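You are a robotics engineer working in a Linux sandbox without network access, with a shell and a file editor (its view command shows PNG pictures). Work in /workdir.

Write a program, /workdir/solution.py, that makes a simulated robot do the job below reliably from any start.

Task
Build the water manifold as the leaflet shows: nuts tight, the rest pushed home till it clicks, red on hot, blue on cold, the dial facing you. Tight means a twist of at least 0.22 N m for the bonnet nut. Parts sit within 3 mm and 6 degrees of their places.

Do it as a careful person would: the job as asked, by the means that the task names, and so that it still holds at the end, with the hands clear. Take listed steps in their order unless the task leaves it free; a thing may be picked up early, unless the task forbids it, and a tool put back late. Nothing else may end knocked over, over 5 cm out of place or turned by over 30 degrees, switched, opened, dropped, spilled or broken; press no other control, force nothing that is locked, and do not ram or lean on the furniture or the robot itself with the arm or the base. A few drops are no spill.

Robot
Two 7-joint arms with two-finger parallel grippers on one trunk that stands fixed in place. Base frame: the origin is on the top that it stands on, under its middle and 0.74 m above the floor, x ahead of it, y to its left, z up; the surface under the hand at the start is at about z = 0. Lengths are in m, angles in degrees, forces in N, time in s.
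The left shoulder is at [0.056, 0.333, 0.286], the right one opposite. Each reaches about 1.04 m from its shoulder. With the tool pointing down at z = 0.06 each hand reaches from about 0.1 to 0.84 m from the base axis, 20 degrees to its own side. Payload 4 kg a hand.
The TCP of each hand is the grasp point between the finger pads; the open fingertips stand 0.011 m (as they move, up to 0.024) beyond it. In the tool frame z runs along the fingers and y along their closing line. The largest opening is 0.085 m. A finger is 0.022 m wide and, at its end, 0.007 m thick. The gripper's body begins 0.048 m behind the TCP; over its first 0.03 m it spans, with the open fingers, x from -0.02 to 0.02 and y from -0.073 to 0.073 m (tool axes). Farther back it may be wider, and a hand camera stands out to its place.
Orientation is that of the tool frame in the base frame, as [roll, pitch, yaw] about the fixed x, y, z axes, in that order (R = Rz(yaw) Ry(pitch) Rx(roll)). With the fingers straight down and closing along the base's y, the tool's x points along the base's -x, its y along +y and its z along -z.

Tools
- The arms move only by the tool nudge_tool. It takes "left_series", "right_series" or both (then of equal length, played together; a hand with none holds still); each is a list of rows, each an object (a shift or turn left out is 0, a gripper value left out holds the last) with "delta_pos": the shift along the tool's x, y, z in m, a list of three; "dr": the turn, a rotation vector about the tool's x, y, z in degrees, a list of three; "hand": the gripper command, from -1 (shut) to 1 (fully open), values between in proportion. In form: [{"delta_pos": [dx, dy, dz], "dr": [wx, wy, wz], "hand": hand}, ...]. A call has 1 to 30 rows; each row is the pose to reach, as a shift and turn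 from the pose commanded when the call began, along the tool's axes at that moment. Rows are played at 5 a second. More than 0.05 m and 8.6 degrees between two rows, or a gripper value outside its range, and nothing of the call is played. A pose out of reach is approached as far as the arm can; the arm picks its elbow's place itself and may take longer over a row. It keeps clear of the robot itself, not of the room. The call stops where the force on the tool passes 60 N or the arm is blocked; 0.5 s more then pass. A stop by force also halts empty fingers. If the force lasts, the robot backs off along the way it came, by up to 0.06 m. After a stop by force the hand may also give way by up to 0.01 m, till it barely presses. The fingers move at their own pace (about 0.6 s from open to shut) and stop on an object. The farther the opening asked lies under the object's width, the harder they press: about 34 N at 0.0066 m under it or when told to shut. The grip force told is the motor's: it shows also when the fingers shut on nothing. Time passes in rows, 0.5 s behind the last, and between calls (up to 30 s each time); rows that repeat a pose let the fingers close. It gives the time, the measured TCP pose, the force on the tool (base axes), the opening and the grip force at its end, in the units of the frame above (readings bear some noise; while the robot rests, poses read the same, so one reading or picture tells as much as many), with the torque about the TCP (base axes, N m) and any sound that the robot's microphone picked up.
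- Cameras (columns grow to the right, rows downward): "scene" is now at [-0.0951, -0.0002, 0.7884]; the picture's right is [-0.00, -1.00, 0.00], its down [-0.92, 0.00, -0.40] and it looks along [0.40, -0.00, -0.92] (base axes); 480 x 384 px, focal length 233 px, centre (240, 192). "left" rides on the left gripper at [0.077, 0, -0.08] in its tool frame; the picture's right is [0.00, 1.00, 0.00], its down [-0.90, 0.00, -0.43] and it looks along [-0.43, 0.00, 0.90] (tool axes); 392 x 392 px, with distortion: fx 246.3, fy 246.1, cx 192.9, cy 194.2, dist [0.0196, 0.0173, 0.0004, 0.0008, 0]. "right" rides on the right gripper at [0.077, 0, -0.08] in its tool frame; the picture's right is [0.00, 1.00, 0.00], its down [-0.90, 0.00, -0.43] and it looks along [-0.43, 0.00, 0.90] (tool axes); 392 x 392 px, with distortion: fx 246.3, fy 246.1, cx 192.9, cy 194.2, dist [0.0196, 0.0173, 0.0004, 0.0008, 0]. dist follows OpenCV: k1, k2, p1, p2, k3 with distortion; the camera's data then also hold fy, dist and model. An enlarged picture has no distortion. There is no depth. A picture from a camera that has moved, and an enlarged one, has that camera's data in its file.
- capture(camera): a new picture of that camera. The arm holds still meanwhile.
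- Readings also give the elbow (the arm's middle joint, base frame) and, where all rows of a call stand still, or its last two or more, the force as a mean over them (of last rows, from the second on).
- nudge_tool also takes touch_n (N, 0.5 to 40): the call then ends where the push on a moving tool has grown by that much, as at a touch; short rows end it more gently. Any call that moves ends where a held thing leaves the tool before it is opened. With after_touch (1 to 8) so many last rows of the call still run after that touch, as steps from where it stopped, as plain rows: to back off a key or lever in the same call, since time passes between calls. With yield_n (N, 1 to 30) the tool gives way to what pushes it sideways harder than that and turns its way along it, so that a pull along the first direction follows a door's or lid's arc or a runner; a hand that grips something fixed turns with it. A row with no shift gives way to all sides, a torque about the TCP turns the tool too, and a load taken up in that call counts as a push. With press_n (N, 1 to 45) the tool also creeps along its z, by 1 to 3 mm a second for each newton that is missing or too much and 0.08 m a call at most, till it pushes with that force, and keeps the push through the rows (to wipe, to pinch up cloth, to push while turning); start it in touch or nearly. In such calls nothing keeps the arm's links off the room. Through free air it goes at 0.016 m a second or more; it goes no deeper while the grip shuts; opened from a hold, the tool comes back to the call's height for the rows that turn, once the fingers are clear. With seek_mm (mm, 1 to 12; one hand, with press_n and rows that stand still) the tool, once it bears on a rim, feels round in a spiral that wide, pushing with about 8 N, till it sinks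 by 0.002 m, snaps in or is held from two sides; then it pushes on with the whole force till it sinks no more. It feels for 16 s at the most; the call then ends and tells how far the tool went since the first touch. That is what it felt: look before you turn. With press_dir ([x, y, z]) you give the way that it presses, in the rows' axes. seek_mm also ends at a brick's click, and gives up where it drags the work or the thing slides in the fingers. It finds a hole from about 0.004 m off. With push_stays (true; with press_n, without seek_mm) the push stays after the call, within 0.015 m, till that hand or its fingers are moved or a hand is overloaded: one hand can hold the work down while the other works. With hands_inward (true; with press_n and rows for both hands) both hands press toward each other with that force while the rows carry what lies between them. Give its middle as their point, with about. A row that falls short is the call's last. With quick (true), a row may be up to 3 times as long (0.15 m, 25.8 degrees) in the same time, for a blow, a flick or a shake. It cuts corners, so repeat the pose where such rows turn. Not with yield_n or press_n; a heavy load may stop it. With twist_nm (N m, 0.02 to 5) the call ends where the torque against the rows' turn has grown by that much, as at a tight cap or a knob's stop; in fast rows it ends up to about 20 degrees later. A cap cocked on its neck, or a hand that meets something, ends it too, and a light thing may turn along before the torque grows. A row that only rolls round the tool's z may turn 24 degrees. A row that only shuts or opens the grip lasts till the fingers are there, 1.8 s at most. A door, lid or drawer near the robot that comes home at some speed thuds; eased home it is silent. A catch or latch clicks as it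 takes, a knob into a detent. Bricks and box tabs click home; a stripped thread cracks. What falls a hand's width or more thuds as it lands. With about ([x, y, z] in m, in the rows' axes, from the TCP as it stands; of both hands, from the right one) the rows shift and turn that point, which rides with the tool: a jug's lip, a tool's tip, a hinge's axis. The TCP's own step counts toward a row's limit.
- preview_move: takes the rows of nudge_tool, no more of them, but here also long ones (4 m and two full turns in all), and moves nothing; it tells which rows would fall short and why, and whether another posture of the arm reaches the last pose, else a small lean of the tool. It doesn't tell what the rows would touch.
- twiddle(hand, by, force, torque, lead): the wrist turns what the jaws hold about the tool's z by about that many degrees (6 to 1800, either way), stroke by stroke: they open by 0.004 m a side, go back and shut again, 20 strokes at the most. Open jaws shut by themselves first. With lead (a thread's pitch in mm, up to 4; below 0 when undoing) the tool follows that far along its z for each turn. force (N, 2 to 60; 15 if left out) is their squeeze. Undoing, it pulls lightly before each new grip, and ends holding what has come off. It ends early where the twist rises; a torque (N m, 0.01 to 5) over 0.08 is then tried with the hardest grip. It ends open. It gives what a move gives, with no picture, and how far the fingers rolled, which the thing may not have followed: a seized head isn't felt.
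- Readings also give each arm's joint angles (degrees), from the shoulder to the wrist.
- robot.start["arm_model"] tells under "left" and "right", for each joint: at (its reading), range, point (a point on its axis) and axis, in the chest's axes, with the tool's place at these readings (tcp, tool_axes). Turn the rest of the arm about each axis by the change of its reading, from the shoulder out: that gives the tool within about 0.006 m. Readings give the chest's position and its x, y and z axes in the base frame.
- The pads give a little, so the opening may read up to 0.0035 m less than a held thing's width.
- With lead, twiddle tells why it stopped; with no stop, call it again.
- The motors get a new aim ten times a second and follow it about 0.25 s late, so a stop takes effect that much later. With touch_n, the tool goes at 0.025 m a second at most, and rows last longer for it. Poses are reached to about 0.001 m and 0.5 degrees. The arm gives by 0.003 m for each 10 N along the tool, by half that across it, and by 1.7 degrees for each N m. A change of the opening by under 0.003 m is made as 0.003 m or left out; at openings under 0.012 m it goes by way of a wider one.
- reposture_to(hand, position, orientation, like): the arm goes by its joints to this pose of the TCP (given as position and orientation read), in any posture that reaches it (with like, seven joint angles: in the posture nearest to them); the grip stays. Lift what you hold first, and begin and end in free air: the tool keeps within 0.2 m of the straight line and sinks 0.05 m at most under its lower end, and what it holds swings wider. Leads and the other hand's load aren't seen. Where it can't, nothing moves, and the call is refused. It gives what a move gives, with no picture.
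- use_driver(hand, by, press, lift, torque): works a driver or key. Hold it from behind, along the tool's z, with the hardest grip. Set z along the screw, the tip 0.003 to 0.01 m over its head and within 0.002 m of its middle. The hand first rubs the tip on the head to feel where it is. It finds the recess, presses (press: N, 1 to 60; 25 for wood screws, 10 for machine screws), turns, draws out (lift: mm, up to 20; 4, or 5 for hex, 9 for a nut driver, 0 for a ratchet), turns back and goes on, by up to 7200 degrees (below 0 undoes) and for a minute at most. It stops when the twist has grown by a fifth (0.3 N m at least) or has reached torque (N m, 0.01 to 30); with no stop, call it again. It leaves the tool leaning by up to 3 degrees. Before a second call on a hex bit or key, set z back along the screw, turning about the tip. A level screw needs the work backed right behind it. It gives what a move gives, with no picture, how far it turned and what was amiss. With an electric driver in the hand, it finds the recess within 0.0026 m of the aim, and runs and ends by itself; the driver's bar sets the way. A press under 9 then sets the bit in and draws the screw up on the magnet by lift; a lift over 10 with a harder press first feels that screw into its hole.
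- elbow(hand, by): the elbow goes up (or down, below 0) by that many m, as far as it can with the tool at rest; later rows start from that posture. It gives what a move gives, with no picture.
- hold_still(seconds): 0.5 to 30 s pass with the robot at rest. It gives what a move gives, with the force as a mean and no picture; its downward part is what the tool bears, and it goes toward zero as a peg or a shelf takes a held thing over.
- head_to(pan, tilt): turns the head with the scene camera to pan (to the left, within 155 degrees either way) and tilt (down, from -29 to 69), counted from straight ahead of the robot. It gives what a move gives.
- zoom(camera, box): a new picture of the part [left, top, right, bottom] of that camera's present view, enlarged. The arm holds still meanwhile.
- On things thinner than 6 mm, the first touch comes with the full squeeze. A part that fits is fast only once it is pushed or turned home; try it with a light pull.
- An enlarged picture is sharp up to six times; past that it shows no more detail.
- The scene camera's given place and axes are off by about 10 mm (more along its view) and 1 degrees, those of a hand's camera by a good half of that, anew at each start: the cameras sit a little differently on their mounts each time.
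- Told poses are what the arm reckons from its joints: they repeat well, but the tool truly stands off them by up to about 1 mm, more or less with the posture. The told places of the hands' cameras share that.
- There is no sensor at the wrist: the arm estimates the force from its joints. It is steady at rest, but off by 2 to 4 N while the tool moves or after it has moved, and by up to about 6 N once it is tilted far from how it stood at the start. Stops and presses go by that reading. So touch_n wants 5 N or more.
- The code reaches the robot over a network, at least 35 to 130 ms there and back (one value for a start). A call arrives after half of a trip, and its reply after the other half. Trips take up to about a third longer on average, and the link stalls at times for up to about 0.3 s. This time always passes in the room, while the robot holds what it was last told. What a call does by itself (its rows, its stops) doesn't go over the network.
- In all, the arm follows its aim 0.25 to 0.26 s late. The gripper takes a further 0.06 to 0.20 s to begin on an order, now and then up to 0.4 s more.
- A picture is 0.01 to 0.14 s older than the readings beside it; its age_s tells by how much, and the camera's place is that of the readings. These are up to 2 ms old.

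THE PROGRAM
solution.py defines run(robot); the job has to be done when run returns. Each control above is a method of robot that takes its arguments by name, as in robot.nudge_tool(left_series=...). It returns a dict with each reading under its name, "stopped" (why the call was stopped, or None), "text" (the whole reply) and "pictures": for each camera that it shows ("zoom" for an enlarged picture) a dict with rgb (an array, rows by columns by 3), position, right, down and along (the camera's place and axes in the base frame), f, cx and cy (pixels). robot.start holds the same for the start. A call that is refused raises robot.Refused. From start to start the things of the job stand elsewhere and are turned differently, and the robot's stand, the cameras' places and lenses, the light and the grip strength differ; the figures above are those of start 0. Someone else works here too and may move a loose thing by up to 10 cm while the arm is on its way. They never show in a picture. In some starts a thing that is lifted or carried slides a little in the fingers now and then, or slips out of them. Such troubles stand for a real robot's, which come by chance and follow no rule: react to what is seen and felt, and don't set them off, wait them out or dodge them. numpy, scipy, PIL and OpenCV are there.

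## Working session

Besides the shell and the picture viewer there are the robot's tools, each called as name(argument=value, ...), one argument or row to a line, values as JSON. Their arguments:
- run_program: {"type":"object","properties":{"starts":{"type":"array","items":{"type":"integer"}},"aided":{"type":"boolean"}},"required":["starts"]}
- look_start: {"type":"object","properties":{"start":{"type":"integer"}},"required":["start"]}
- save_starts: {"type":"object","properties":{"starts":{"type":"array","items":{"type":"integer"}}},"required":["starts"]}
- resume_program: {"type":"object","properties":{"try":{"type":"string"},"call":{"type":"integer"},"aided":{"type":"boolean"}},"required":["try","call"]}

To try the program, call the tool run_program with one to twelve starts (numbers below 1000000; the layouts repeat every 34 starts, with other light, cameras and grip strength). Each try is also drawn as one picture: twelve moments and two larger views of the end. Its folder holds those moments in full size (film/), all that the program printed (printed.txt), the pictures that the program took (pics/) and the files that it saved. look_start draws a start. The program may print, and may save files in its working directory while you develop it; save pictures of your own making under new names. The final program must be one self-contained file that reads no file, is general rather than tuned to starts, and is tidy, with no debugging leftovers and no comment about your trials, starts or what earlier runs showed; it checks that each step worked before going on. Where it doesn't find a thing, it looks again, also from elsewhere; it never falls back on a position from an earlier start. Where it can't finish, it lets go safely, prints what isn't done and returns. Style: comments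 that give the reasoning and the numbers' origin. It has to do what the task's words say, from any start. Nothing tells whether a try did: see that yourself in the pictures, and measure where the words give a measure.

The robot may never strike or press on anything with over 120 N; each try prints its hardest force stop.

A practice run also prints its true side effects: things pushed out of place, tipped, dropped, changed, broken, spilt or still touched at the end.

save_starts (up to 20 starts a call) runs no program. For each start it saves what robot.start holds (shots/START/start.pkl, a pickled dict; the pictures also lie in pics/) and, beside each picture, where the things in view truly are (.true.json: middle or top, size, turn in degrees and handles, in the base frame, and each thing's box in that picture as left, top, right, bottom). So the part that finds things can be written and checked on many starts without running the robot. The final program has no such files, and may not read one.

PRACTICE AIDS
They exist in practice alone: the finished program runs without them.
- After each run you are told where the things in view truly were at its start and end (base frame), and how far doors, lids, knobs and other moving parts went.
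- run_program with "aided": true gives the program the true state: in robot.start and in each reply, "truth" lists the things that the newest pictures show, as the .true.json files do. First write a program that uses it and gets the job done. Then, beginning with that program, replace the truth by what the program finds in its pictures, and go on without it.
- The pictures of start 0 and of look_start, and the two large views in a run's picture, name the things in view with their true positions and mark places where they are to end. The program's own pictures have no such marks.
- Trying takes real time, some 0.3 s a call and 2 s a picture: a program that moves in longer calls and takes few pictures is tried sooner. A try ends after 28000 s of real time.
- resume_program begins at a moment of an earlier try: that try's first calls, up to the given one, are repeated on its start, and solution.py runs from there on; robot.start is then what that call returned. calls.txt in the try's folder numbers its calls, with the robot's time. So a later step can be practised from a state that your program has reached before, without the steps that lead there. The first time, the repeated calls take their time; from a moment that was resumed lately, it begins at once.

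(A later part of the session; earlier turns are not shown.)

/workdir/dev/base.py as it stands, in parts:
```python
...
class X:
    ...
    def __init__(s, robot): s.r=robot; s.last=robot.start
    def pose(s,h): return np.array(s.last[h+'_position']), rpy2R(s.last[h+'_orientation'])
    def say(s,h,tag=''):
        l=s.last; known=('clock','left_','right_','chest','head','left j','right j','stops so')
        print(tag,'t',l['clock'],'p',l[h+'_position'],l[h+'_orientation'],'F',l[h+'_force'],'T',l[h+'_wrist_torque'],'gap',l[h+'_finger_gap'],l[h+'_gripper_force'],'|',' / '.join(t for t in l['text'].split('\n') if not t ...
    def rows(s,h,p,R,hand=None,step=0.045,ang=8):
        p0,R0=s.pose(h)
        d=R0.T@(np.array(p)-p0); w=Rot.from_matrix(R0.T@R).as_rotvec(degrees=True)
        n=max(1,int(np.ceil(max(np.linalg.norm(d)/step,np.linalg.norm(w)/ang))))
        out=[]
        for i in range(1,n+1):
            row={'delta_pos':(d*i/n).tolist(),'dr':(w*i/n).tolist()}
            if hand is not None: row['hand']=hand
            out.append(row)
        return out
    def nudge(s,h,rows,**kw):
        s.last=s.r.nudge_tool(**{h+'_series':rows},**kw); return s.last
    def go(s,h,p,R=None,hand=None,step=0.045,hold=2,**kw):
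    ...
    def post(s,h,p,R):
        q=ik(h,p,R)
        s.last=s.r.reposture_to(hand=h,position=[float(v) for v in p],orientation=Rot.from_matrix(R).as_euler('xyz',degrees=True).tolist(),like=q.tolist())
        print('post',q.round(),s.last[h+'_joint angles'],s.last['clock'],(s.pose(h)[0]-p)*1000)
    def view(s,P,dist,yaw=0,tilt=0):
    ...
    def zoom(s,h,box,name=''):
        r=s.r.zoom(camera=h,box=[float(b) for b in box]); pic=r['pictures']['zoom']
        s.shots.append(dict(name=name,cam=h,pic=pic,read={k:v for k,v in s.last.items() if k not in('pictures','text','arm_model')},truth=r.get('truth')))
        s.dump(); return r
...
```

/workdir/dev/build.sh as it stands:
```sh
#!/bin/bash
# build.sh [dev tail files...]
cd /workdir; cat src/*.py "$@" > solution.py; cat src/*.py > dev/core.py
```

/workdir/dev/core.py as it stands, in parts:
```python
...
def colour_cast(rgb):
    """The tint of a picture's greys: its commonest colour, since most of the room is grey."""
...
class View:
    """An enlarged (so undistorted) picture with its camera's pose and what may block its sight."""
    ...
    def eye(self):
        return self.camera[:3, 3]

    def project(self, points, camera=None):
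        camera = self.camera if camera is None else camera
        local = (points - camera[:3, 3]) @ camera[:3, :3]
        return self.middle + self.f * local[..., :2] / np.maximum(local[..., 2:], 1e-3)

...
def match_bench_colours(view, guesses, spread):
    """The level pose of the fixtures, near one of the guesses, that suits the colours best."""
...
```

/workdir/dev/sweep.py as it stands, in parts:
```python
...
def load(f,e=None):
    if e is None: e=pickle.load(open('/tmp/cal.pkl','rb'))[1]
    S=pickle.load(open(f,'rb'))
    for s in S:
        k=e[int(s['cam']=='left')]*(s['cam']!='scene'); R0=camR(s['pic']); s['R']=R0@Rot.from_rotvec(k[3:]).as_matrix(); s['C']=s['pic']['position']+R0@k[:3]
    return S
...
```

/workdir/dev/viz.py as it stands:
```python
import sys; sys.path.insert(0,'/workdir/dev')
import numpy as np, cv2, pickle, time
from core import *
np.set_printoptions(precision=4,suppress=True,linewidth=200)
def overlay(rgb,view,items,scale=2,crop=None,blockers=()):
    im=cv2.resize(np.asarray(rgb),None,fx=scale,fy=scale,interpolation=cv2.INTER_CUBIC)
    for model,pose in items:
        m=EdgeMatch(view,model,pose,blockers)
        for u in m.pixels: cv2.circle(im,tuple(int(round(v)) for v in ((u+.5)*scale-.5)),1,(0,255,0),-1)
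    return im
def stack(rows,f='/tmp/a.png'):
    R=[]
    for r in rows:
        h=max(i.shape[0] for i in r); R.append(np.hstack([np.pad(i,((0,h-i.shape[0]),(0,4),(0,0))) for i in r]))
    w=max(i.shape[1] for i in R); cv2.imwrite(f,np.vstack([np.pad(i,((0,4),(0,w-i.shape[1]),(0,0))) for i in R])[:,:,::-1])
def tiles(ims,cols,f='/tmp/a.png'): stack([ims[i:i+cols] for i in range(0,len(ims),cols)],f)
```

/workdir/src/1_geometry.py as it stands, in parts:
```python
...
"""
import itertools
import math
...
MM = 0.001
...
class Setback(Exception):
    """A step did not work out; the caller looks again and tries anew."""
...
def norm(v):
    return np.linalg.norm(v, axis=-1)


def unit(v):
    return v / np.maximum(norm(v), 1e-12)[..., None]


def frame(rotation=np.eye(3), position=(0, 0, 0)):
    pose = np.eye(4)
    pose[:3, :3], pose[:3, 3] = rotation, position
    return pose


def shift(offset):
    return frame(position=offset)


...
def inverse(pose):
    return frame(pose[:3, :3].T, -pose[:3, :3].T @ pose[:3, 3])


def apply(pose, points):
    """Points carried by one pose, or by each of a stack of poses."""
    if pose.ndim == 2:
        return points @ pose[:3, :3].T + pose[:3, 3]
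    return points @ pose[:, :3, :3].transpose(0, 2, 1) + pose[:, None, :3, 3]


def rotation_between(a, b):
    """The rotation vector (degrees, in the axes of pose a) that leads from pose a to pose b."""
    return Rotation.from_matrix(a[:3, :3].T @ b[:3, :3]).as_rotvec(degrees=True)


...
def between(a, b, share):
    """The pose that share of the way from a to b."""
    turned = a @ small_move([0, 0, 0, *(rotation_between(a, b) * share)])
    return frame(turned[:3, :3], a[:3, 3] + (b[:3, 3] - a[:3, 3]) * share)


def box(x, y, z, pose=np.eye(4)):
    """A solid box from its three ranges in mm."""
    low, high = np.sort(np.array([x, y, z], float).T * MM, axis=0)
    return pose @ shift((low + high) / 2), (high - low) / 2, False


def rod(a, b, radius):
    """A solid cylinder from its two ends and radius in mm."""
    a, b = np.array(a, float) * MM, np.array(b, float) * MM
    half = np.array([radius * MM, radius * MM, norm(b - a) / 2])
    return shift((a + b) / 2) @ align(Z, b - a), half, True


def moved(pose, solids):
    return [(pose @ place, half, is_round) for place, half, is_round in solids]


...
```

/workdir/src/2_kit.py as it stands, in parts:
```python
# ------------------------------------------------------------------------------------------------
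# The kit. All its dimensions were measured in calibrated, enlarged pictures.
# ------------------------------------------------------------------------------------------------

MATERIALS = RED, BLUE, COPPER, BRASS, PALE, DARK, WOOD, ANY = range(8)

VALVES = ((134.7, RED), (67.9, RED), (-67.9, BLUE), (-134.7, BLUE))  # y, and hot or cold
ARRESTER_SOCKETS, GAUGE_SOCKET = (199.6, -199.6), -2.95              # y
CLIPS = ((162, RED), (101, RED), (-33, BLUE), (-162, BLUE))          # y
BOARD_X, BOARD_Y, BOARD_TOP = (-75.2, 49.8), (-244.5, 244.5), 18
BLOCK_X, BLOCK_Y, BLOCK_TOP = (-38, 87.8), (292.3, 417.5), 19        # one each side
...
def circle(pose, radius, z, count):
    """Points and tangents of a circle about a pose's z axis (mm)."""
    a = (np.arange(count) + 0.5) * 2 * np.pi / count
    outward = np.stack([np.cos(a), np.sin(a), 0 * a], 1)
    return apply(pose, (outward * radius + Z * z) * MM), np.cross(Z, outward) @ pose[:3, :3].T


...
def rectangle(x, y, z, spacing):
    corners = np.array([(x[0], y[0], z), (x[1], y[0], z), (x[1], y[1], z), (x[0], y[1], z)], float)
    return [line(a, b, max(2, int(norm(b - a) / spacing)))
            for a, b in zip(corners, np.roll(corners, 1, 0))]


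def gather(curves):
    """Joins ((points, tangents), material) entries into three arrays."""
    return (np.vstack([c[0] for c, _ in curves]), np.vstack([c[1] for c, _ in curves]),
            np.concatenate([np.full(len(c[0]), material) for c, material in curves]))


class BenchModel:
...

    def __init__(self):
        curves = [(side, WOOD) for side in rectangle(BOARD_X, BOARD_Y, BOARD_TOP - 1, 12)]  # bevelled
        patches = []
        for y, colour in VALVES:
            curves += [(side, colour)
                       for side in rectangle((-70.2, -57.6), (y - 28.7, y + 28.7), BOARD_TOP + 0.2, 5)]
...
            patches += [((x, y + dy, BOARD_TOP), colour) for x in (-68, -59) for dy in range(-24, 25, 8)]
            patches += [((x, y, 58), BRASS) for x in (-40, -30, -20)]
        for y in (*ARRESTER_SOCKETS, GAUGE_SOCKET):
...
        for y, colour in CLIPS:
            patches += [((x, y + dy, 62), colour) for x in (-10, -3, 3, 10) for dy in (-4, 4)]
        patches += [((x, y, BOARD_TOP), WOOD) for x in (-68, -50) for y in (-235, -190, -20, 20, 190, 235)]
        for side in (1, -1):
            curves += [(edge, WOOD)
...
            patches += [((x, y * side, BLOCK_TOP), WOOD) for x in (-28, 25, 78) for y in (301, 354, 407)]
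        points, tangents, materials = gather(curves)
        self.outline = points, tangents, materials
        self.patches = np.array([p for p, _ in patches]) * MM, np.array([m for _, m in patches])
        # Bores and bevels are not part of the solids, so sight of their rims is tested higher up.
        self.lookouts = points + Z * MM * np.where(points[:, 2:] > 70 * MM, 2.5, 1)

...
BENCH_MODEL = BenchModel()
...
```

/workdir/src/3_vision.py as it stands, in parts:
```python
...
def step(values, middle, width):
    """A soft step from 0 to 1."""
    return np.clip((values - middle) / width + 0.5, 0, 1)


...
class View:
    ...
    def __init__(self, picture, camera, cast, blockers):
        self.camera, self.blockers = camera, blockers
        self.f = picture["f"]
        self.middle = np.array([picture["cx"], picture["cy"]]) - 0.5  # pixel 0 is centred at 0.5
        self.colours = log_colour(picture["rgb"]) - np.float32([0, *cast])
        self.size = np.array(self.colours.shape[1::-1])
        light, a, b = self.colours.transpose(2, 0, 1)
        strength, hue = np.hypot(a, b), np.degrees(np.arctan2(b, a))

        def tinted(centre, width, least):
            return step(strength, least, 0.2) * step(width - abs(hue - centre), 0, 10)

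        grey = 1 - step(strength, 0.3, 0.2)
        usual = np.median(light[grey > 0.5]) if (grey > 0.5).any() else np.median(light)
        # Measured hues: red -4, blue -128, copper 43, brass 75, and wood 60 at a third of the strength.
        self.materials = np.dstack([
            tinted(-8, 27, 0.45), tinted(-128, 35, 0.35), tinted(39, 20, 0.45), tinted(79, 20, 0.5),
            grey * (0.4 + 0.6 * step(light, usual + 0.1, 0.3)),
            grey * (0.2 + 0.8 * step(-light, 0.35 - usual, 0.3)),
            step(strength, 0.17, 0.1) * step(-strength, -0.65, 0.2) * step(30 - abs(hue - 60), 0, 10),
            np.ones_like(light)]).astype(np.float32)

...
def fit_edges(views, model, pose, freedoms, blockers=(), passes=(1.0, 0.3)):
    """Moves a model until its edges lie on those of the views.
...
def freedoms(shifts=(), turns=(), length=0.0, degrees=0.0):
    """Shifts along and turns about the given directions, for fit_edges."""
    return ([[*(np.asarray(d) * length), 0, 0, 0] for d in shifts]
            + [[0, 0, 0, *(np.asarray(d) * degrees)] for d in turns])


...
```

View /tmp/a.png

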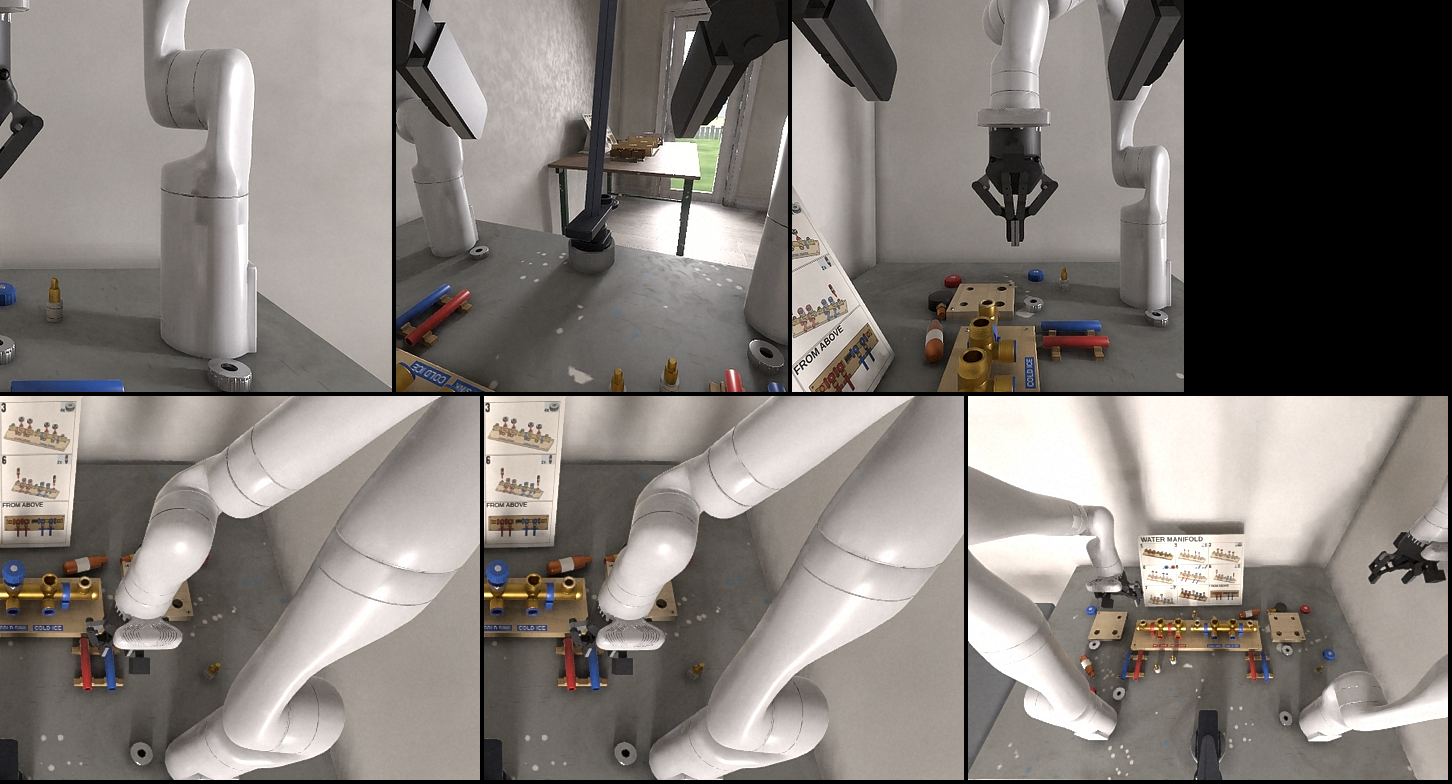

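```bash
cd /workdir; cat > src/4_robot.py <<'E'
# ------------------------------------------------------------------------------------------------
# The robot: its shape, its postures and its moves.
# ------------------------------------------------------------------------------------------------

UPPER_ARM, FOREARM, HAND = 0.4208, 0.3143, 0.3095  # shoulder to elbow to wrist to TCP (arm_model)
WIDEST = 0.085
DOWN = np.diag([-1.0, 1.0, -1.0, 1.0])             # fingers down, camera on the robot's side
SWIVELS = np.arange(-60, 61, 15)                   # elbow places tried, from straight up


def fingertip(gap):
    """How far the fingertips stand beyond the TCP. They swing on 57.5 mm links."""
    return math.sqrt(0.0575 ** 2 - (gap / 2 - 0.0055) ** 2) - 0.033


def finger_solids(gap):
    """The gripper in the tool frame, as measured in pictures taken by the other hand."""
    g, tip = gap / 2 / MM, fingertip(gap) / MM
    solids = [box((-20, 20), (-74, 74), (-80, -48))]
    for s in (1, -1):
        solids += [box((-11, 11), (s * g, s * (g + 7)), (tip - 6, tip)),
                   box((-11, 11), (s * g, s * (g + 13)), (tip - 40, tip - 6)),
                   box((-15, 15), (s * g, s * (g + 31)), (tip - 56, tip - 38)),
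                   box((-19.5, 19.5), (s * g, s * min(74, g + 52)), (-50, min(-30, tip - 54)))]
    return solids


WRIST_SOLIDS = [box((-38, 38), (-70, 70), (-102, -80)), box((-55, -30), (-25, 25), (-121, -85)),
                box((40, 98), (-21, 21), (-117, -83)), box((20, 80), (-48, 48), (-168, -138)),
                rod((0, 0, -102), (0, 0, -345), 47)]


@functools.lru_cache(None)
def hand_cloud(gap_mm):
    """Points all over the hand, and the room that each is to keep: the farther from the fingertips,
    the less sure its place, and the wider apart the points."""
    gap, points = gap_mm * MM, []
    for pose, half, is_round in finger_solids(gap) + WRIST_SOLIDS:
        spacing = 0.007 + 0.11 * (fingertip(gap) - pose[2, 3])
        if is_round:
            points += [circle(pose, half[0] / MM, z / MM, 10)[0] for z in np.linspace(-half[2], half[2], 7)]
        else:
            grid = np.array(list(itertools.product(*(np.linspace(-h, h, 2 + int(2 * h / spacing)) for h in half))))
            points.append(apply(pose, grid[np.isclose(abs(grid), half).any(1)]))
    points = np.vstack(points)
    return points, np.minimum(0.07 * (fingertip(gap) - points[:, 2]), 0.012)


def spin(axis, degrees):
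    """Rotation matrices about the y (1) or z (2) axis, for an array of angles."""
    i, j = (axis + 1) % 3, (axis + 2) % 3
    matrices = np.zeros((*np.shape(degrees), 3, 3))
    matrices[..., axis, axis] = 1
    matrices[..., i, i] = matrices[..., j, j] = np.cos(np.radians(degrees))
    matrices[..., j, i] = np.sin(np.radians(degrees))
    matrices[..., i, j] = -matrices[..., j, i]
    return matrices


def ball_joint(angles):
    return spin(2, angles[..., 0]) @ spin(1, angles[..., 1]) @ spin(2, angles[..., 2])


def ball_angles(m):
    """The z, y, z angles of rotation matrices, with the middle one positive."""
    return np.degrees(np.stack([np.arctan2(m[..., 1, 2], m[..., 0, 2]), np.arccos(np.clip(m[..., 2, 2], -1, 1)),
                                np.arctan2(m[..., 2, 1], -m[..., 2, 0])], -1))


def wrapped(degrees):
    return (degrees + 180) % 360 - 180


def camera_pose(picture):
    axes = Rotation.from_matrix(np.stack([picture["right"], picture["down"], picture["along"]], 1))
    return frame(axes.as_matrix(), picture["position"])


class Link:
    """The robot's controls, with its latest readings and a count of the clicks heard."""

    def __init__(self, robot):
        self.robot, self.readings, self.clicks = robot, dict(robot.start), 0

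    def call(self, control, **arguments):
        try:
            reply = getattr(self.robot, control)(**arguments)
        except self.robot.Refused as refusal:
            raise Setback(f"{control} was refused: {refusal}") from refusal
        self.readings.update(reply)
        self.clicks += any(row.startswith("heard") and ("snap" in row or "click" in row)
                           for row in reply["text"].splitlines())
        return reply


class Camera:
    """A camera with the correction of its told pose, and the bench's pose in the base frame."""

    def __init__(self, link, name):
        self.link, self.name = link, name
        self.bench, self.correction = np.eye(4), np.eye(4)
        self.lens = link.readings["pictures"][name]
        self.cast = colour_cast(self.lens["rgb"])

    def snapshot(self, pixel, factor, blockers):
        """A picture enlarged by a factor round a pixel."""
        size = np.array(self.lens["rgb"].shape[1::-1])
        half = size / 2 / factor
        middle = np.clip(pixel, half, size - half)
        reply = self.link.call("zoom", camera=self.name, box=[*map(float, middle - half), *map(float, middle + half)])
        picture = reply["pictures"]["zoom"]
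        view = View(picture, inverse(self.bench) @ camera_pose(picture) @ self.correction, self.cast, blockers)
        view.told = camera_pose(picture)
        return view

    def aim(self, camera, point, width, blockers):
        """A picture that is `width` m wide at a point, taken from the camera's present pose."""
        local = apply(inverse(camera), point)
        pixel = np.array([self.lens["cx"], self.lens["cy"]]) + self.lens["f"] * local[:2] / max(local[2], 0.01)
        factor = self.lens["rgb"].shape[1] / self.lens["f"] * local[2] / width
        return self.snapshot(pixel, np.clip(factor, 1, 6), blockers)


class Arm(Camera):
    """One arm with its hand and hand camera. Each arm has a bench pose of its own, which takes up
    the error of its own reckoning."""

    def __init__(self, link, side):
        super().__init__(link, side)
        model = link.readings["arm_model"][side]
        self.low, self.high = np.array(model["range"]).T
        self.shoulder = np.array(link.readings["chest position"]) + model["point"][0] * np.array([1, 1, 0])
        # The way each joint counts, against a chain of turns about z, y, z, y, z, y, z.
        self.signs = np.array([-1, 1, 1, 1, 1, 1, 1] if side == "left" else [1, 1, -1, 1, -1, 1, -1])
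        self.told_mount = inverse(self.pose) @ camera_pose(self.lens)

    def reading(self, name):
        return np.array(self.link.readings[f"{self.name}_{name}"])

    @property
    def pose(self):
        turned = Rotation.from_euler("xyz", self.reading("orientation"), degrees=True).as_matrix()
        return inverse(self.bench) @ frame(turned, self.reading("position"))

    @property
    def joints(self):
        return self.reading("joint angles")

    @property
    def gap(self):
        return float(np.clip(self.reading("finger_gap"), 0, WIDEST))

    @property
    def force(self):
        return self.reading("force") @ self.bench[:3, :3]

    @property
    def mount(self):
        return self.told_mount @ self.correction

    def forward(self, joints):
        """Elbows, wrists and tool poses of postures. Side offsets of 6 mm in the links are left out."""
        angles, base = joints * self.signs, inverse(self.bench)
        upper = base[:3, :3] @ ball_joint(angles[..., :3])
        fore = upper @ spin(1, angles[..., 3])
        elbows = apply(base, self.shoulder) + UPPER_ARM * upper[..., 2]
        wrists = elbows + FOREARM * fore[..., 2]
        tools = np.zeros((*joints.shape[:-1], 4, 4))
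        tools[..., :3, :3] = fore @ ball_joint(angles[..., 4:]) * (-1, -1, 1)
        tools[..., :3, 3], tools[..., 3, 3] = wrists + HAND * tools[..., :3, 2], 1
        return elbows, wrists, tools

    def postures(self, tools):
        """For each tool pose and each swivel of the elbow: the joints, and how many degrees the
        nearest of them is from its limit (below 0: out of reach)."""
        tools = (self.bench @ tools)[:, None]
        span = tools[..., :3, 3] - HAND * tools[..., :3, 2] - self.shoulder
        length, way = norm(span)[..., None], unit(span)
        along = (length ** 2 + UPPER_ARM ** 2 - FOREARM ** 2) / (2 * length)
        up = unit(Z - way * way[..., 2:])
        swivel = np.radians(SWIVELS)[:, None]
        aside = np.cos(swivel) * up + np.sin(swivel) * np.cross(way, up)
        elbow = along * way + np.sqrt(np.maximum(UPPER_ARM ** 2 - along ** 2, 1e-6)) * aside
        upper, fore = unit(elbow), unit(span - elbow)
        cosine = (upper * fore).sum(-1)
        bend, inward = np.degrees(np.arccos(np.clip(cosine, -1, 1))), unit(fore - cosine[..., None] * upper)
        axes = np.stack([inward, np.cross(upper, inward), upper], -1)
        first = ball_angles(axes)
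        # An upper arm that leans back is a negative second joint, not half a turn of its neighbours.
        first = np.where(abs(first[..., 2:]) > 90, wrapped(first * (1, -1, 1) + (180, 0, 180)), first)
        last = ball_angles(np.swapaxes(axes @ spin(1, bend), -1, -2) @ tools[..., :3, :3] * (-1, -1, 1))
        joints = np.concatenate([first, bend[..., None], last], -1) * self.signs
        # A nearly straight elbow is as bad as a limit: it leaves no reach for the last corrections.
        margins = np.minimum(np.minimum(joints - self.low, self.high - joints).min(-1), 0.5 * (bend - 18))
        return joints, np.where(abs(along[..., 0]) < UPPER_ARM, margins, -90)

    def link_cloud(self, joints):
        """Points along the upper arm and forearm, with the arm's radius at each."""
        elbows, wrists, _ = self.forward(joints)
        shoulder = apply(inverse(self.bench), self.shoulder)
        points = ([shoulder + (elbows - shoulder) * s for s in (0.4, 0.55, 0.7, 0.85, 1)]
                  + [elbows + (wrists - elbows) * s for s in (0.2, 0.4, 0.6, 0.8, 1)])
        return np.stack(points, -2), np.array([55, 55, 60, 68, 72, 62, 52, 50, 52, 58]) * MM

    def base_solids(self):
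        foot = inverse(self.bench) @ shift(self.shoulder * (1, 1, 0))
        return moved(foot, [rod((0, 0, -5), (0, 0, 240), 49), rod((0, 0, 225), (0, 0, 340), 70),
                            box((-60, 0), (-25, 25), (-5, 100))])

    def moving_solids(self):
        elbow, wrist = apply(inverse(self.bench), self.reading("elbow")), apply(self.pose, -Z * HAND)
        shoulder = apply(inverse(self.bench), self.shoulder)
        return ([rod(shoulder / MM, (elbow + unit(elbow - shoulder) * 0.05) / MM, 68), rod(elbow / MM, wrist / MM, 58)]
                + moved(self.pose, finger_solids(self.gap) + WRIST_SOLIDS))

    def picture(self, point, width, blockers=()):
        return self.aim(self.pose @ self.mount, point, width,
                        [*blockers, *moved(self.pose, finger_solids(self.gap))])

    def play(self, poses, gap=None, **options):
        """Plays tool poses as rows. Rows count from the commanded pose, which in free air is the
        measured one. Returns whether all were played."""
        start = self.pose
        rows = [{"delta_pos": (inverse(start) @ pose)[:3, 3].tolist(), "dr": rotation_between(start, pose).tolist()}
                for pose in poses]
        if gap is not None:
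            rows = [{**row, "hand": float(np.clip(2 * gap / WIDEST - 1, -1, 1))} for row in rows]
        return not self.link.call("nudge_tool", **{f"{self.name}_series": rows}, **options)["stopped"]

    def slide(self, goal, stride=0.02, **options):
        """A straight move in rows of a given length, with two more rows in which to settle."""
        start = self.pose
        count = math.ceil(max(norm(goal[:3, 3] - start[:3, 3]) / stride, norm(rotation_between(start, goal)) / 7, 1))
        if count > 28:
            return self.slide(between(start, goal, 0.5), stride, **options) and self.slide(goal, stride, **options)
        return self.play([between(start, goal, min(1, k / count)) for k in range(1, count + 3)], **options)

    def set_gap(self, gap):
        self.play([self.pose] * 2, gap)

    def misses(self, goal):
        """How far the tool is from a pose; a degree counts as a millimetre."""
        return norm(goal[:3, 3] - self.pose[:3, 3]) + norm(rotation_between(self.pose, goal)) * MM

    def swing(self, goal, joints):
        """A move by the joints, which unlike rows leaves no doubt where the elbow ends."""
        target = self.bench @ goal
        reply = self.link.call("reposture_to", hand=self.name, position=target[:3, 3].tolist(), like=joints.tolist(),
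                               orientation=Rotation.from_matrix(target[:3, :3]).as_euler("xyz", degrees=True).tolist())
        if reply["stopped"]:
            raise Setback(f"the {self.name} arm was stopped: {reply['stopped']}")


E
sed -i 's/^import itertools$/import functools\nimport itertools/' src/1_geometry.py; dev/build.sh
cat > /tmp/t.py <<'E'
from viz import *
class R: pass
for n in range(17):
    r=R(); r.start=pickle.load(open(f'/workdir/shots/{n}/start.pkl','rb')); L=Link(r)
    head=Camera(L,'scene'); t=time.time()
    v=View(head.lens,camera_pose(head.lens),head.cast,[])
    g=np.array(list(itertools.product(np.arange(0.15,0.66,0.014),np.arange(-0.36,0.37,0.014),np.arange(-90,91,5.))))
    sc,B=match_bench_colours(v,g,(0.014,0.014,4))
    out=[]
    for s in ('left','right'):
        a=Arm(L,s); e,w,T=a.forward(a.joints); q,m=a.postures(a.pose[None]); k=abs(q[0]-a.joints).sum(1).argmin()
        out.append((round(norm(T[:3,3]-a.pose[:3,3])*1000,1),round(norm(rotation_between(T,a.pose)),1),abs(q[0,k]-a.joints).max().round(), norm(a.forward(q[0])[2][:,:3,3]-a.pose[:3,3]).max().round(5)))
    print(n,round(sc,2),B[:2,3],round(math.degrees(math.atan2(B[1,0],B[0,0])),1),round(time.time()-t,1),head.cast,[tuple(map(float,o)) for o in out])
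print(len(hand_cloud(30)[0]), a.told_mount)
E
PYTHONPATH=dev python3 /tmp/t.py
```

```text
Traceback (most recent call last):
  File "/tmp/t.py", line 1, in <module>
    from viz import *
  File "/workdir/dev/viz.py", line 2, in <module>
    import numpy as np, cv2, pickle, time
ModuleNotFoundError: No module named 'cv2'
```

```bash
cd /workdir; echo $PYTHONPATH; sed -i '1i import sys; sys.path.insert(0,"/workdir/dev")' /tmp/t.py; python3 /tmp/t.py
```

```text
0 0.33 [0.3654 0.0394] -0.3 1.6 [0.0496 0.0488] [(18.2, 0.1, 16.0, 0.0), (5.8, 0.1, 5.0, 0.0)]
1 0.28 [ 0.3206 -0.0884] -0.5 1.7 [-0.086  -0.0244] [(5.4, 0.1, 13.0, 0.0), (14.9, 0.1, 4.0, 0.0)]
2 0.28 [ 0.389  -0.1431] 2.7 1.6 [0.1717 0.1336] [(7.0, 0.1, 20.0, 0.0), (9.8, 0.1, 2.0, 0.0)]
3 0.33 [0.3817 0.0125] 0.3 1.6 [-0.0004  0.0274] [(13.3, 0.1, 7.0, 0.0), (1.6, 0.1, 1.0, 0.0)]
4 0.37 [ 0.3889 -0.1298] 46.6 1.6 [0.0826 0.0751] [(0.8, 0.1, 1.0, 0.0), (7.5, 0.1, 2.0, 0.0)]
5 0.33 [0.3574 0.022 ] -0.5 1.6 [0.1142 0.1003] [(11.9, 0.1, 4.0, 0.0), (2.0, 0.1, 5.0, 0.0)]
6 0.33 [0.3761 0.0412] 0.1 1.6 [0.0213 0.0699] [(9.0, 0.1, 1.0, 0.0), (7.5, 0.1, 1.0, 0.0)]
7 0.3 [ 0.3802 -0.0516] 0.2 1.4 [0.0194 0.0463] [(9.1, 0.1, 2.0, 0.0), (8.2, 0.1, 1.0, 0.0)]
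8 0.28 [0.3902 0.0218] -1.3 1.1 [0.0481 0.0715] [(9.0, 0.1, 6.0, 0.0), (1.4, 0.1, 5.0, 0.0)]
9 0.38 [ 0.331  -0.0183] 0.3 1.4 [0.0008 0.0752] [(7.3, 0.0, 20.0, 0.0), (9.1, 0.0, 2.0, 0.0)]
10 0.29 [ 0.3955 -0.0393] 0.9 1.5 [-0.0011  0.0631] [(8.6, 0.1, 11.0, 0.0), (9.6, 0.0, 2.0, 0.0)]
11 0.31 [ 0.3649 -0.0371] 0.2 1.4 [0.0179 0.0796] [(11.2, 0.1, 2.0, 0.0), (4.8, 0.1, 20.0, 0.0)]
12 0.34 [0.3771 0.1219] 0.2 1.4 [0.0243 0.106 ] [(15.7, 0.1, 3.0, 0.0), (1.4, 0.2, 2.0, 0.0)]
13 0.4 [ 0.321  -0.0146] -0.0 1.4 [-0.0376  0.0245] [(8.8, 0.1, 11.0, 0.0), (8.2, 0.1, 1.0, 0.0)]
14 0.28 [ 0.4112 -0.1102] 4.3 1.6 [0.0279 0.087 ] [(1.7, 0.0, 3.0, 0.0), (9.0, 0.1, 2.0, 0.0)]
15 0.28 [ 0.3967 -0.1559] -0.9 1.3 [0.0306 0.065 ] [(8.0, 0.1, 15.0, 0.0), (8.1, 0.1, 6.0, 0.0)]
16 0.27 [0.4295 0.1582] -0.8 1.2 [0.0236 0.048 ] [(3.7, 0.1, 15.0, 0.0), (1.7, 0.2, 4.0, 0.0)]
764 [[ 0.     -0.9018 -0.4322  0.0766]
 [ 1.      0.0001 -0.0002  0.0004]
 [ 0.0002 -0.4322  0.9018 -0.079 ]
 [ 0.      0.      0.      1.    ]]
```

```bash
cd /workdir; cat >> dev/viz.py <<'E'
PAL=np.array([(255,0,0),(0,60,255),(255,130,30),(255,255,0),(0,0,0),(0,0,0),(0,130,90),(0,0,0)],np.float32)
def matmap(v): return np.clip(v.materials@PAL,0,255).astype(np.uint8)
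def big(im,k): return cv2.resize(im,None,fx=k,fy=k,interpolation=cv2.INTER_NEAREST)
E
cat > /tmp/t.py <<'E'
import sys; sys.path.insert(0,"/workdir/dev")
from viz import *
class R: pass
ims=[]
for n in (1,2,14,16,8,10):
    r=R(); r.start=pickle.load(open(f'/workdir/shots/{n}/start.pkl','rb')); L=Link(r)
    head=Camera(L,'scene'); t=time.time()
    v=View(head.lens,camera_pose(head.lens),head.cast,[])
    g=np.array(list(itertools.product(np.arange(0.15,0.66,0.014),np.arange(-0.36,0.37,0.014),np.arange(-90,91,5.))))
    sc,B=match_bench_colours(v,g,(0.014,0.014,4))
    c=v.project(B[:3,3]).astype(int); sl=np.s_[c[1]-50:c[1]+50,c[0]-125:c[0]+125]
    im=overlay(head.lens['rgb'],v,[(BENCH_MODEL,B)],3)[3*(c[1]-50):3*(c[1]+50),3*(c[0]-125):3*(c[0]+125)]
    ims+=[im,big(matmap(v)[sl],3)]
tiles(ims,2)
E
python3 /tmp/t.py
```

```text
(no output)
```

View /tmp/a.png

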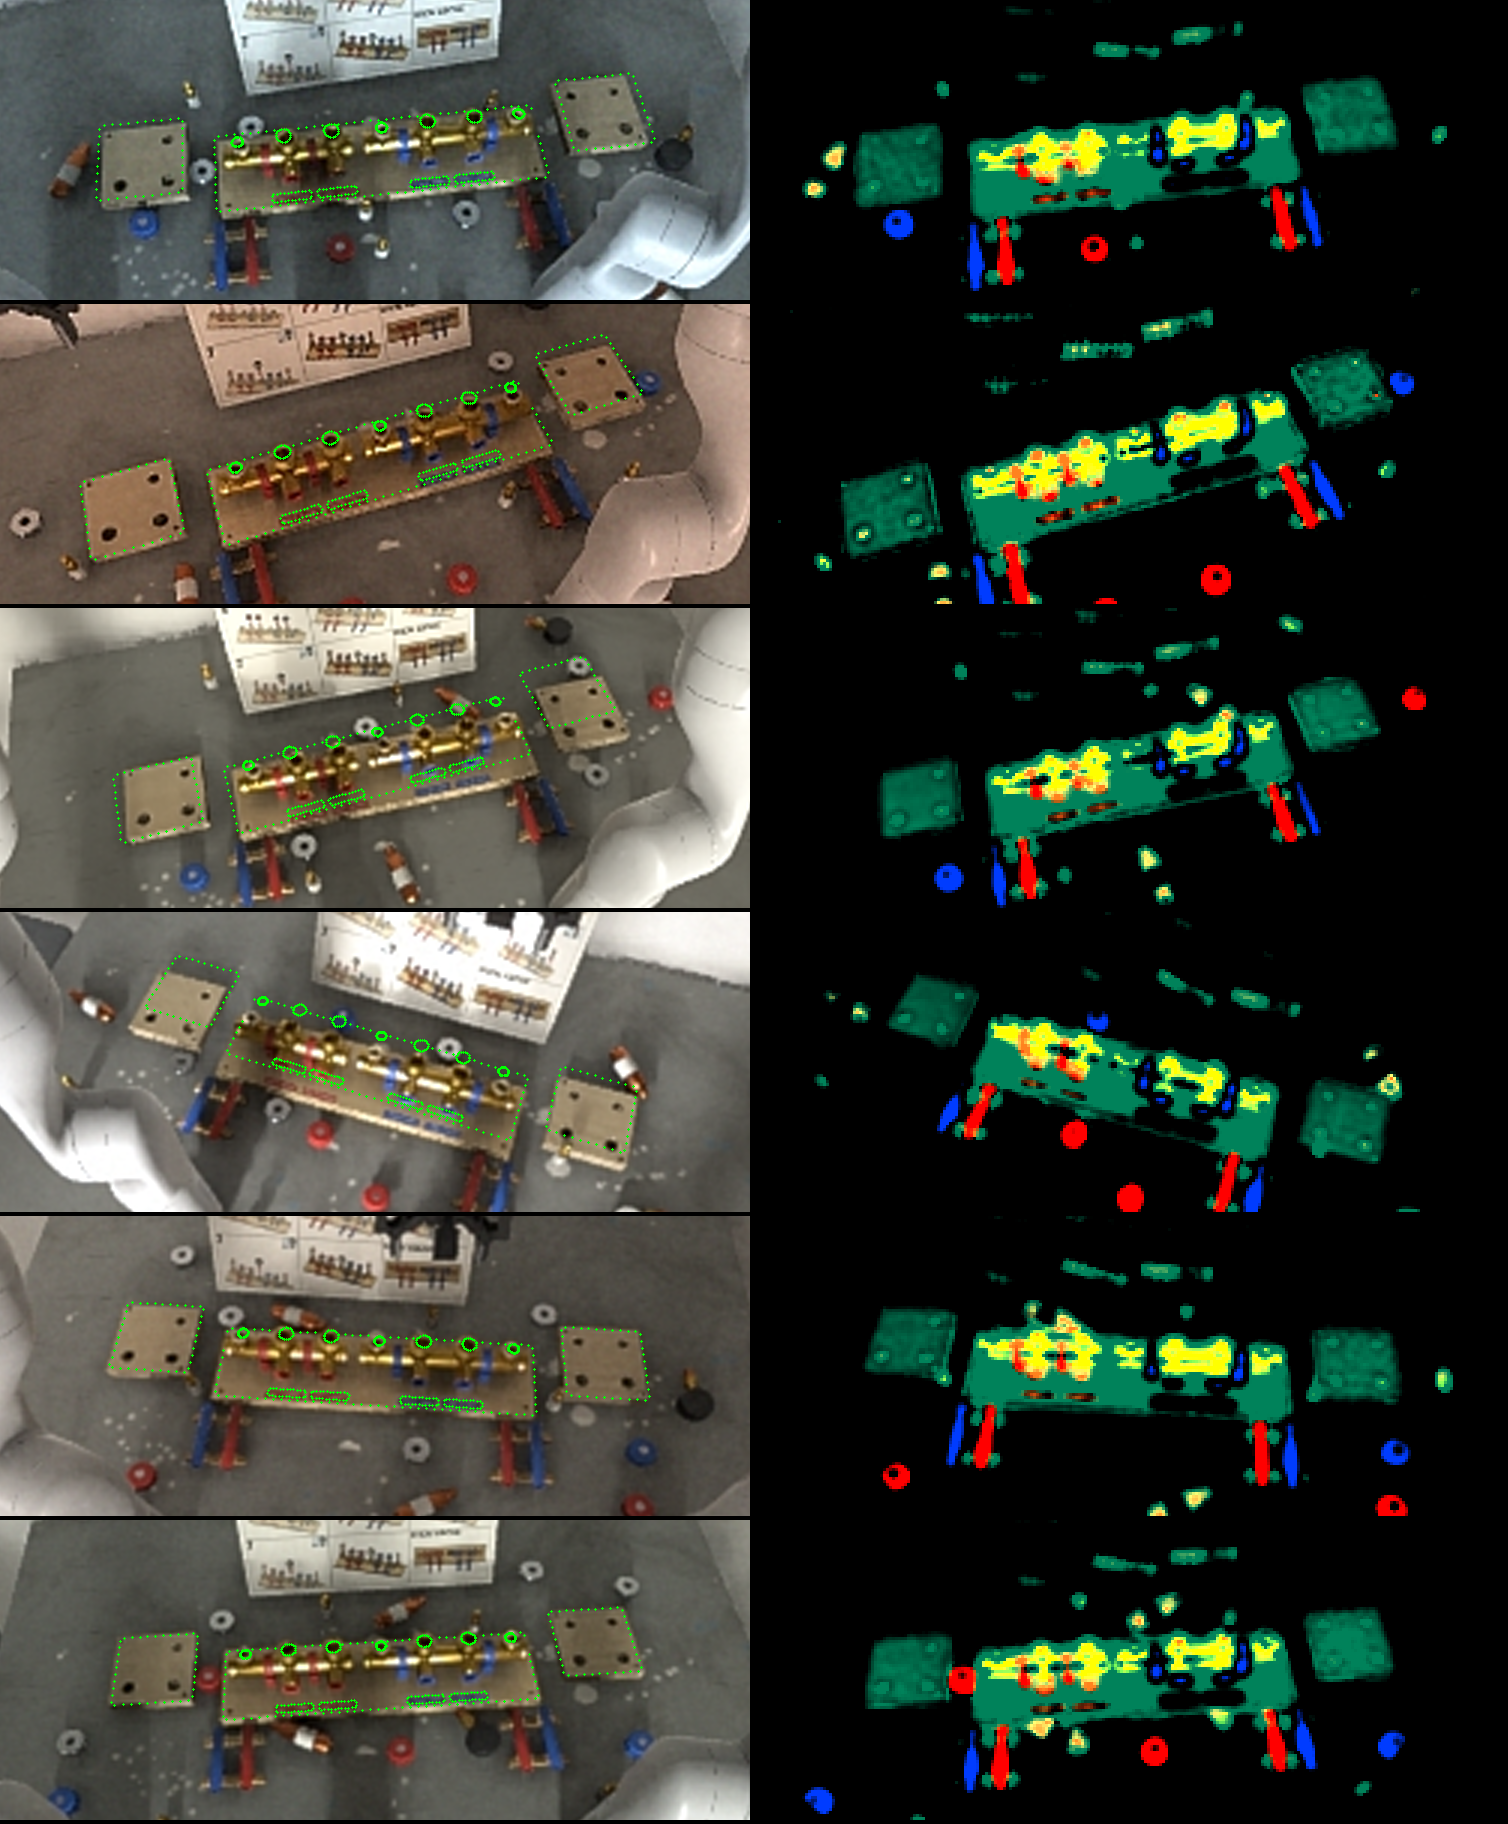

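```bash
cd /workdir; python3 - <<'E'
s=open('src/2_kit.py').read()
a=s.index("    def __init__(self):\n        curves = [(side, WOOD)"); b=s.index("        points, tangents, materials = gather(curves)")
s=s[:a]+'''    def __init__(self):
        curves = [(side, WOOD) for side in rectangle(BOARD_X, BOARD_Y, BOARD_TOP - 1, 12)]  # bevelled
        for y, colour in VALVES:
            label = rectangle((-70.2, -57.6), (y - 28.7, y + 28.7), BOARD_TOP + 0.2, 5)
            curves += [(side, colour) for side in label]
            curves.append((circle(shift(Y * y * MM), 10.4, 82.9, 20), BRASS))
        for y in (*ARRESTER_SOCKETS, GAUGE_SOCKET):
            curves.append((circle(shift(Y * y * MM), 7.6, 78.05, 28), ANY))
        patches = [((x, y + dy, 60), BRASS) for y, _ in VALVES for x in (-34, -22, -10) for dy in (-7, 7)]
        patches += [((x, y, 62), colour) for y, colour in CLIPS for x in (-12, -6, 0, 6, 12)]
        patches += [((-88, y, 0), BARE) for y in range(-165, 166, 22)]
        for side in (1, -1):
            curves += [(edge, WOOD) for edge in rectangle(BLOCK_X, np.multiply(BLOCK_Y, side), BLOCK_TOP - 1, 12)]
            patches += [((x, y * side, BOARD_TOP), WOOD) for x in (-68, -54, -40) for y in (18, 180, 208, 236)]
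            patches += [((x, y * side, BLOCK_TOP), WOOD) for x in (-30, 25, 80) for y in (300, 355, 410)]
            patches += [((x, y * side, 0), BARE) for x in (-30, 5, 40) for y in (262, 280, 440)]
            patches += [((x, y * side, 0), BARE) for x in (-52, 110) for y in (310, 355, 400)]
'''+s[b:]
s=s.replace("MATERIALS = RED, BLUE, COPPER, BRASS, PALE, DARK, WOOD, ANY = range(8)","RED, BLUE, COPPER, BRASS, PALE, DARK, WOOD, BARE, ANY = range(9)  # materials; BARE is the bench top")
open('src/2_kit.py','w').write(s)
s=open('src/3_vision.py').read()
s=s.replace("            np.ones_like(light)]).astype","            1 - step(strength, 0.17, 0.1), np.ones_like(light)]).astype")
open('src/3_vision.py','w').write(s)
s=open('dev/viz.py').read()
s=s.replace("(0,130,90),(0,0,0)]","(0,130,90),(0,0,0),(0,0,0)]")
open('dev/viz.py','w').write(s)
E
dev/build.sh; cat > /tmp/t.py <<'E'
import sys; sys.path.insert(0,"/workdir/dev")
from viz import *
class R: pass
for n in range(17):
    r=R(); r.start=pickle.load(open(f'/workdir/shots/{n}/start.pkl','rb')); L=Link(r)
    head=Camera(L,'scene'); t=time.time()
    v=View(head.lens,camera_pose(head.lens),head.cast,[])
    g=np.array(list(itertools.product(np.arange(0.15,0.66,0.014),np.arange(-0.36,0.37,0.014),np.arange(-90,91,5.))))
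    sc,B=match_bench_colours(v,g,(0.014,0.014,4))
    B2,q,seen=fit_edges([v],BENCH_MODEL,B,freedoms((X,Y,Z),(),0.008)+freedoms((),(Z,),0,1))
    import json
    st=[t['centre'] for t in json.load(open(f'shots/{n}/pics/000_scene.true.json'))['things'] if 'stub' in t['name']]
    print(n,round(sc,2),B[:2,3],round(math.degrees(math.atan2(B[1,0],B[0,0])),1),'|',B2[:3,3],round(math.degrees(math.atan2(B2[1,0],B2[0,0])),1),round(q,2),(apply(inverse(B2),np.array(st))[:,:2]*1000).round().tolist())
E
python3 /tmp/t.py
```

```text
0 0.79 [0.3665 0.0389] -0.2 | [ 0.379   0.0415 -0.0177] -0.3 0.73 [[-140.0, -199.0], [-142.0, 207.0], [-140.0, -243.0], [-142.0, 251.0]]
1 0.77 [ 0.3165 -0.09  ] 0.0 | [ 0.3221 -0.0888 -0.0135] 0.2 0.71 [[-135.0, -218.0], [-134.0, 188.0], [-135.0, -262.0], [-133.0, 232.0]]
2 0.76 [ 0.382 -0.143] 1.5 | [ 0.383  -0.1422 -0.0041] 1.1 0.67 [[-149.0, -212.0], [-141.0, 194.0], [-150.0, -256.0], [-140.0, 238.0]]
3 0.8 [0.3846 0.0164] 0.4 | [0.3786 0.0159 0.0119] -0.1 0.71 [[-140.0, -223.0], [-141.0, 183.0], [-140.0, -267.0], [-141.0, 227.0]]
4 0.73 [ 0.3939 -0.1375] 45.1 | [ 0.3828 -0.1333  0.0171] 46.0 0.66 [[-141.0, -190.0], [-135.0, 216.0], [-142.0, -234.0], [-134.0, 260.0]]
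5 0.82 [0.361  0.0216] -0.5 | [0.3619 0.0214 0.0002] -0.2 0.67 [[-123.0, -179.0], [-125.0, 227.0], [-123.0, -223.0], [-125.0, 271.0]]
6 0.8 [0.3721 0.0425] 0.9 | [0.3702 0.0442 0.0052] 0.8 0.72 [[-135.0, -199.0], [-129.0, 207.0], [-136.0, -243.0], [-128.0, 251.0]]
7 0.8 [ 0.3769 -0.0542] 0.3 | [ 0.369  -0.0514  0.0121] -0.1 0.7 [[-131.0, -206.0], [-131.0, 200.0], [-131.0, -250.0], [-131.0, 244.0]]
8 0.78 [0.3868 0.0242] -0.8 | [0.3861 0.0245 0.001 ] -1.1 0.68 [[-145.0, -184.0], [-152.0, 222.0], [-144.0, -228.0], [-153.0, 266.0]]
9 0.8 [ 0.3347 -0.0147] 1.2 | [ 0.3352 -0.017   0.0013] 0.5 0.68 [[-149.0, -189.0], [-145.0, 217.0], [-149.0, -233.0], [-145.0, 261.0]]
10 0.72 [ 0.3944 -0.0412] 0.7 | [ 0.389  -0.0387  0.0078] 0.4 0.7 [[-153.0, -217.0], [-150.0, 189.0], [-153.0, -261.0], [-149.0, 233.0]]
11 0.78 [ 0.3628 -0.039 ] -0.1 | [ 0.3669 -0.0374 -0.011 ] -0.4 0.69 [[-128.0, -220.0], [-130.0, 186.0], [-127.0, -264.0], [-130.0, 230.0]]
12 0.81 [0.3797 0.1239] -0.2 | [0.3781 0.1238 0.0067] -0.0 0.69 [[-140.0, -181.0], [-140.0, 225.0], [-140.0, -225.0], [-140.0, 269.0]]
13 0.85 [ 0.3242 -0.0137] 0.3 | [ 0.3212 -0.0139  0.0098] -0.1 0.74 [[-133.0, -193.0], [-134.0, 213.0], [-133.0, -237.0], [-134.0, 257.0]]
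14 0.75 [ 0.3884 -0.1165] 0.6 | [ 0.3891 -0.1176 -0.0039] 0.8 0.7 [[-154.0, -187.0], [-148.0, 219.0], [-154.0, -231.0], [-147.0, 263.0]]
15 0.76 [ 0.3602 -0.1606] 0.7 | [ 0.3681 -0.1622 -0.0121] 1.1 0.7 [[-134.0, -192.0], [-126.0, 214.0], [-135.0, -236.0], [-125.0, 258.0]]
16 0.73 [0.3966 0.1562] 1.1 | [0.3912 0.1563 0.0086] 1.0 0.68 [[-157.0, -211.0], [-150.0, 195.0], [-158.0, -255.0], [-149.0, 239.0]]
```

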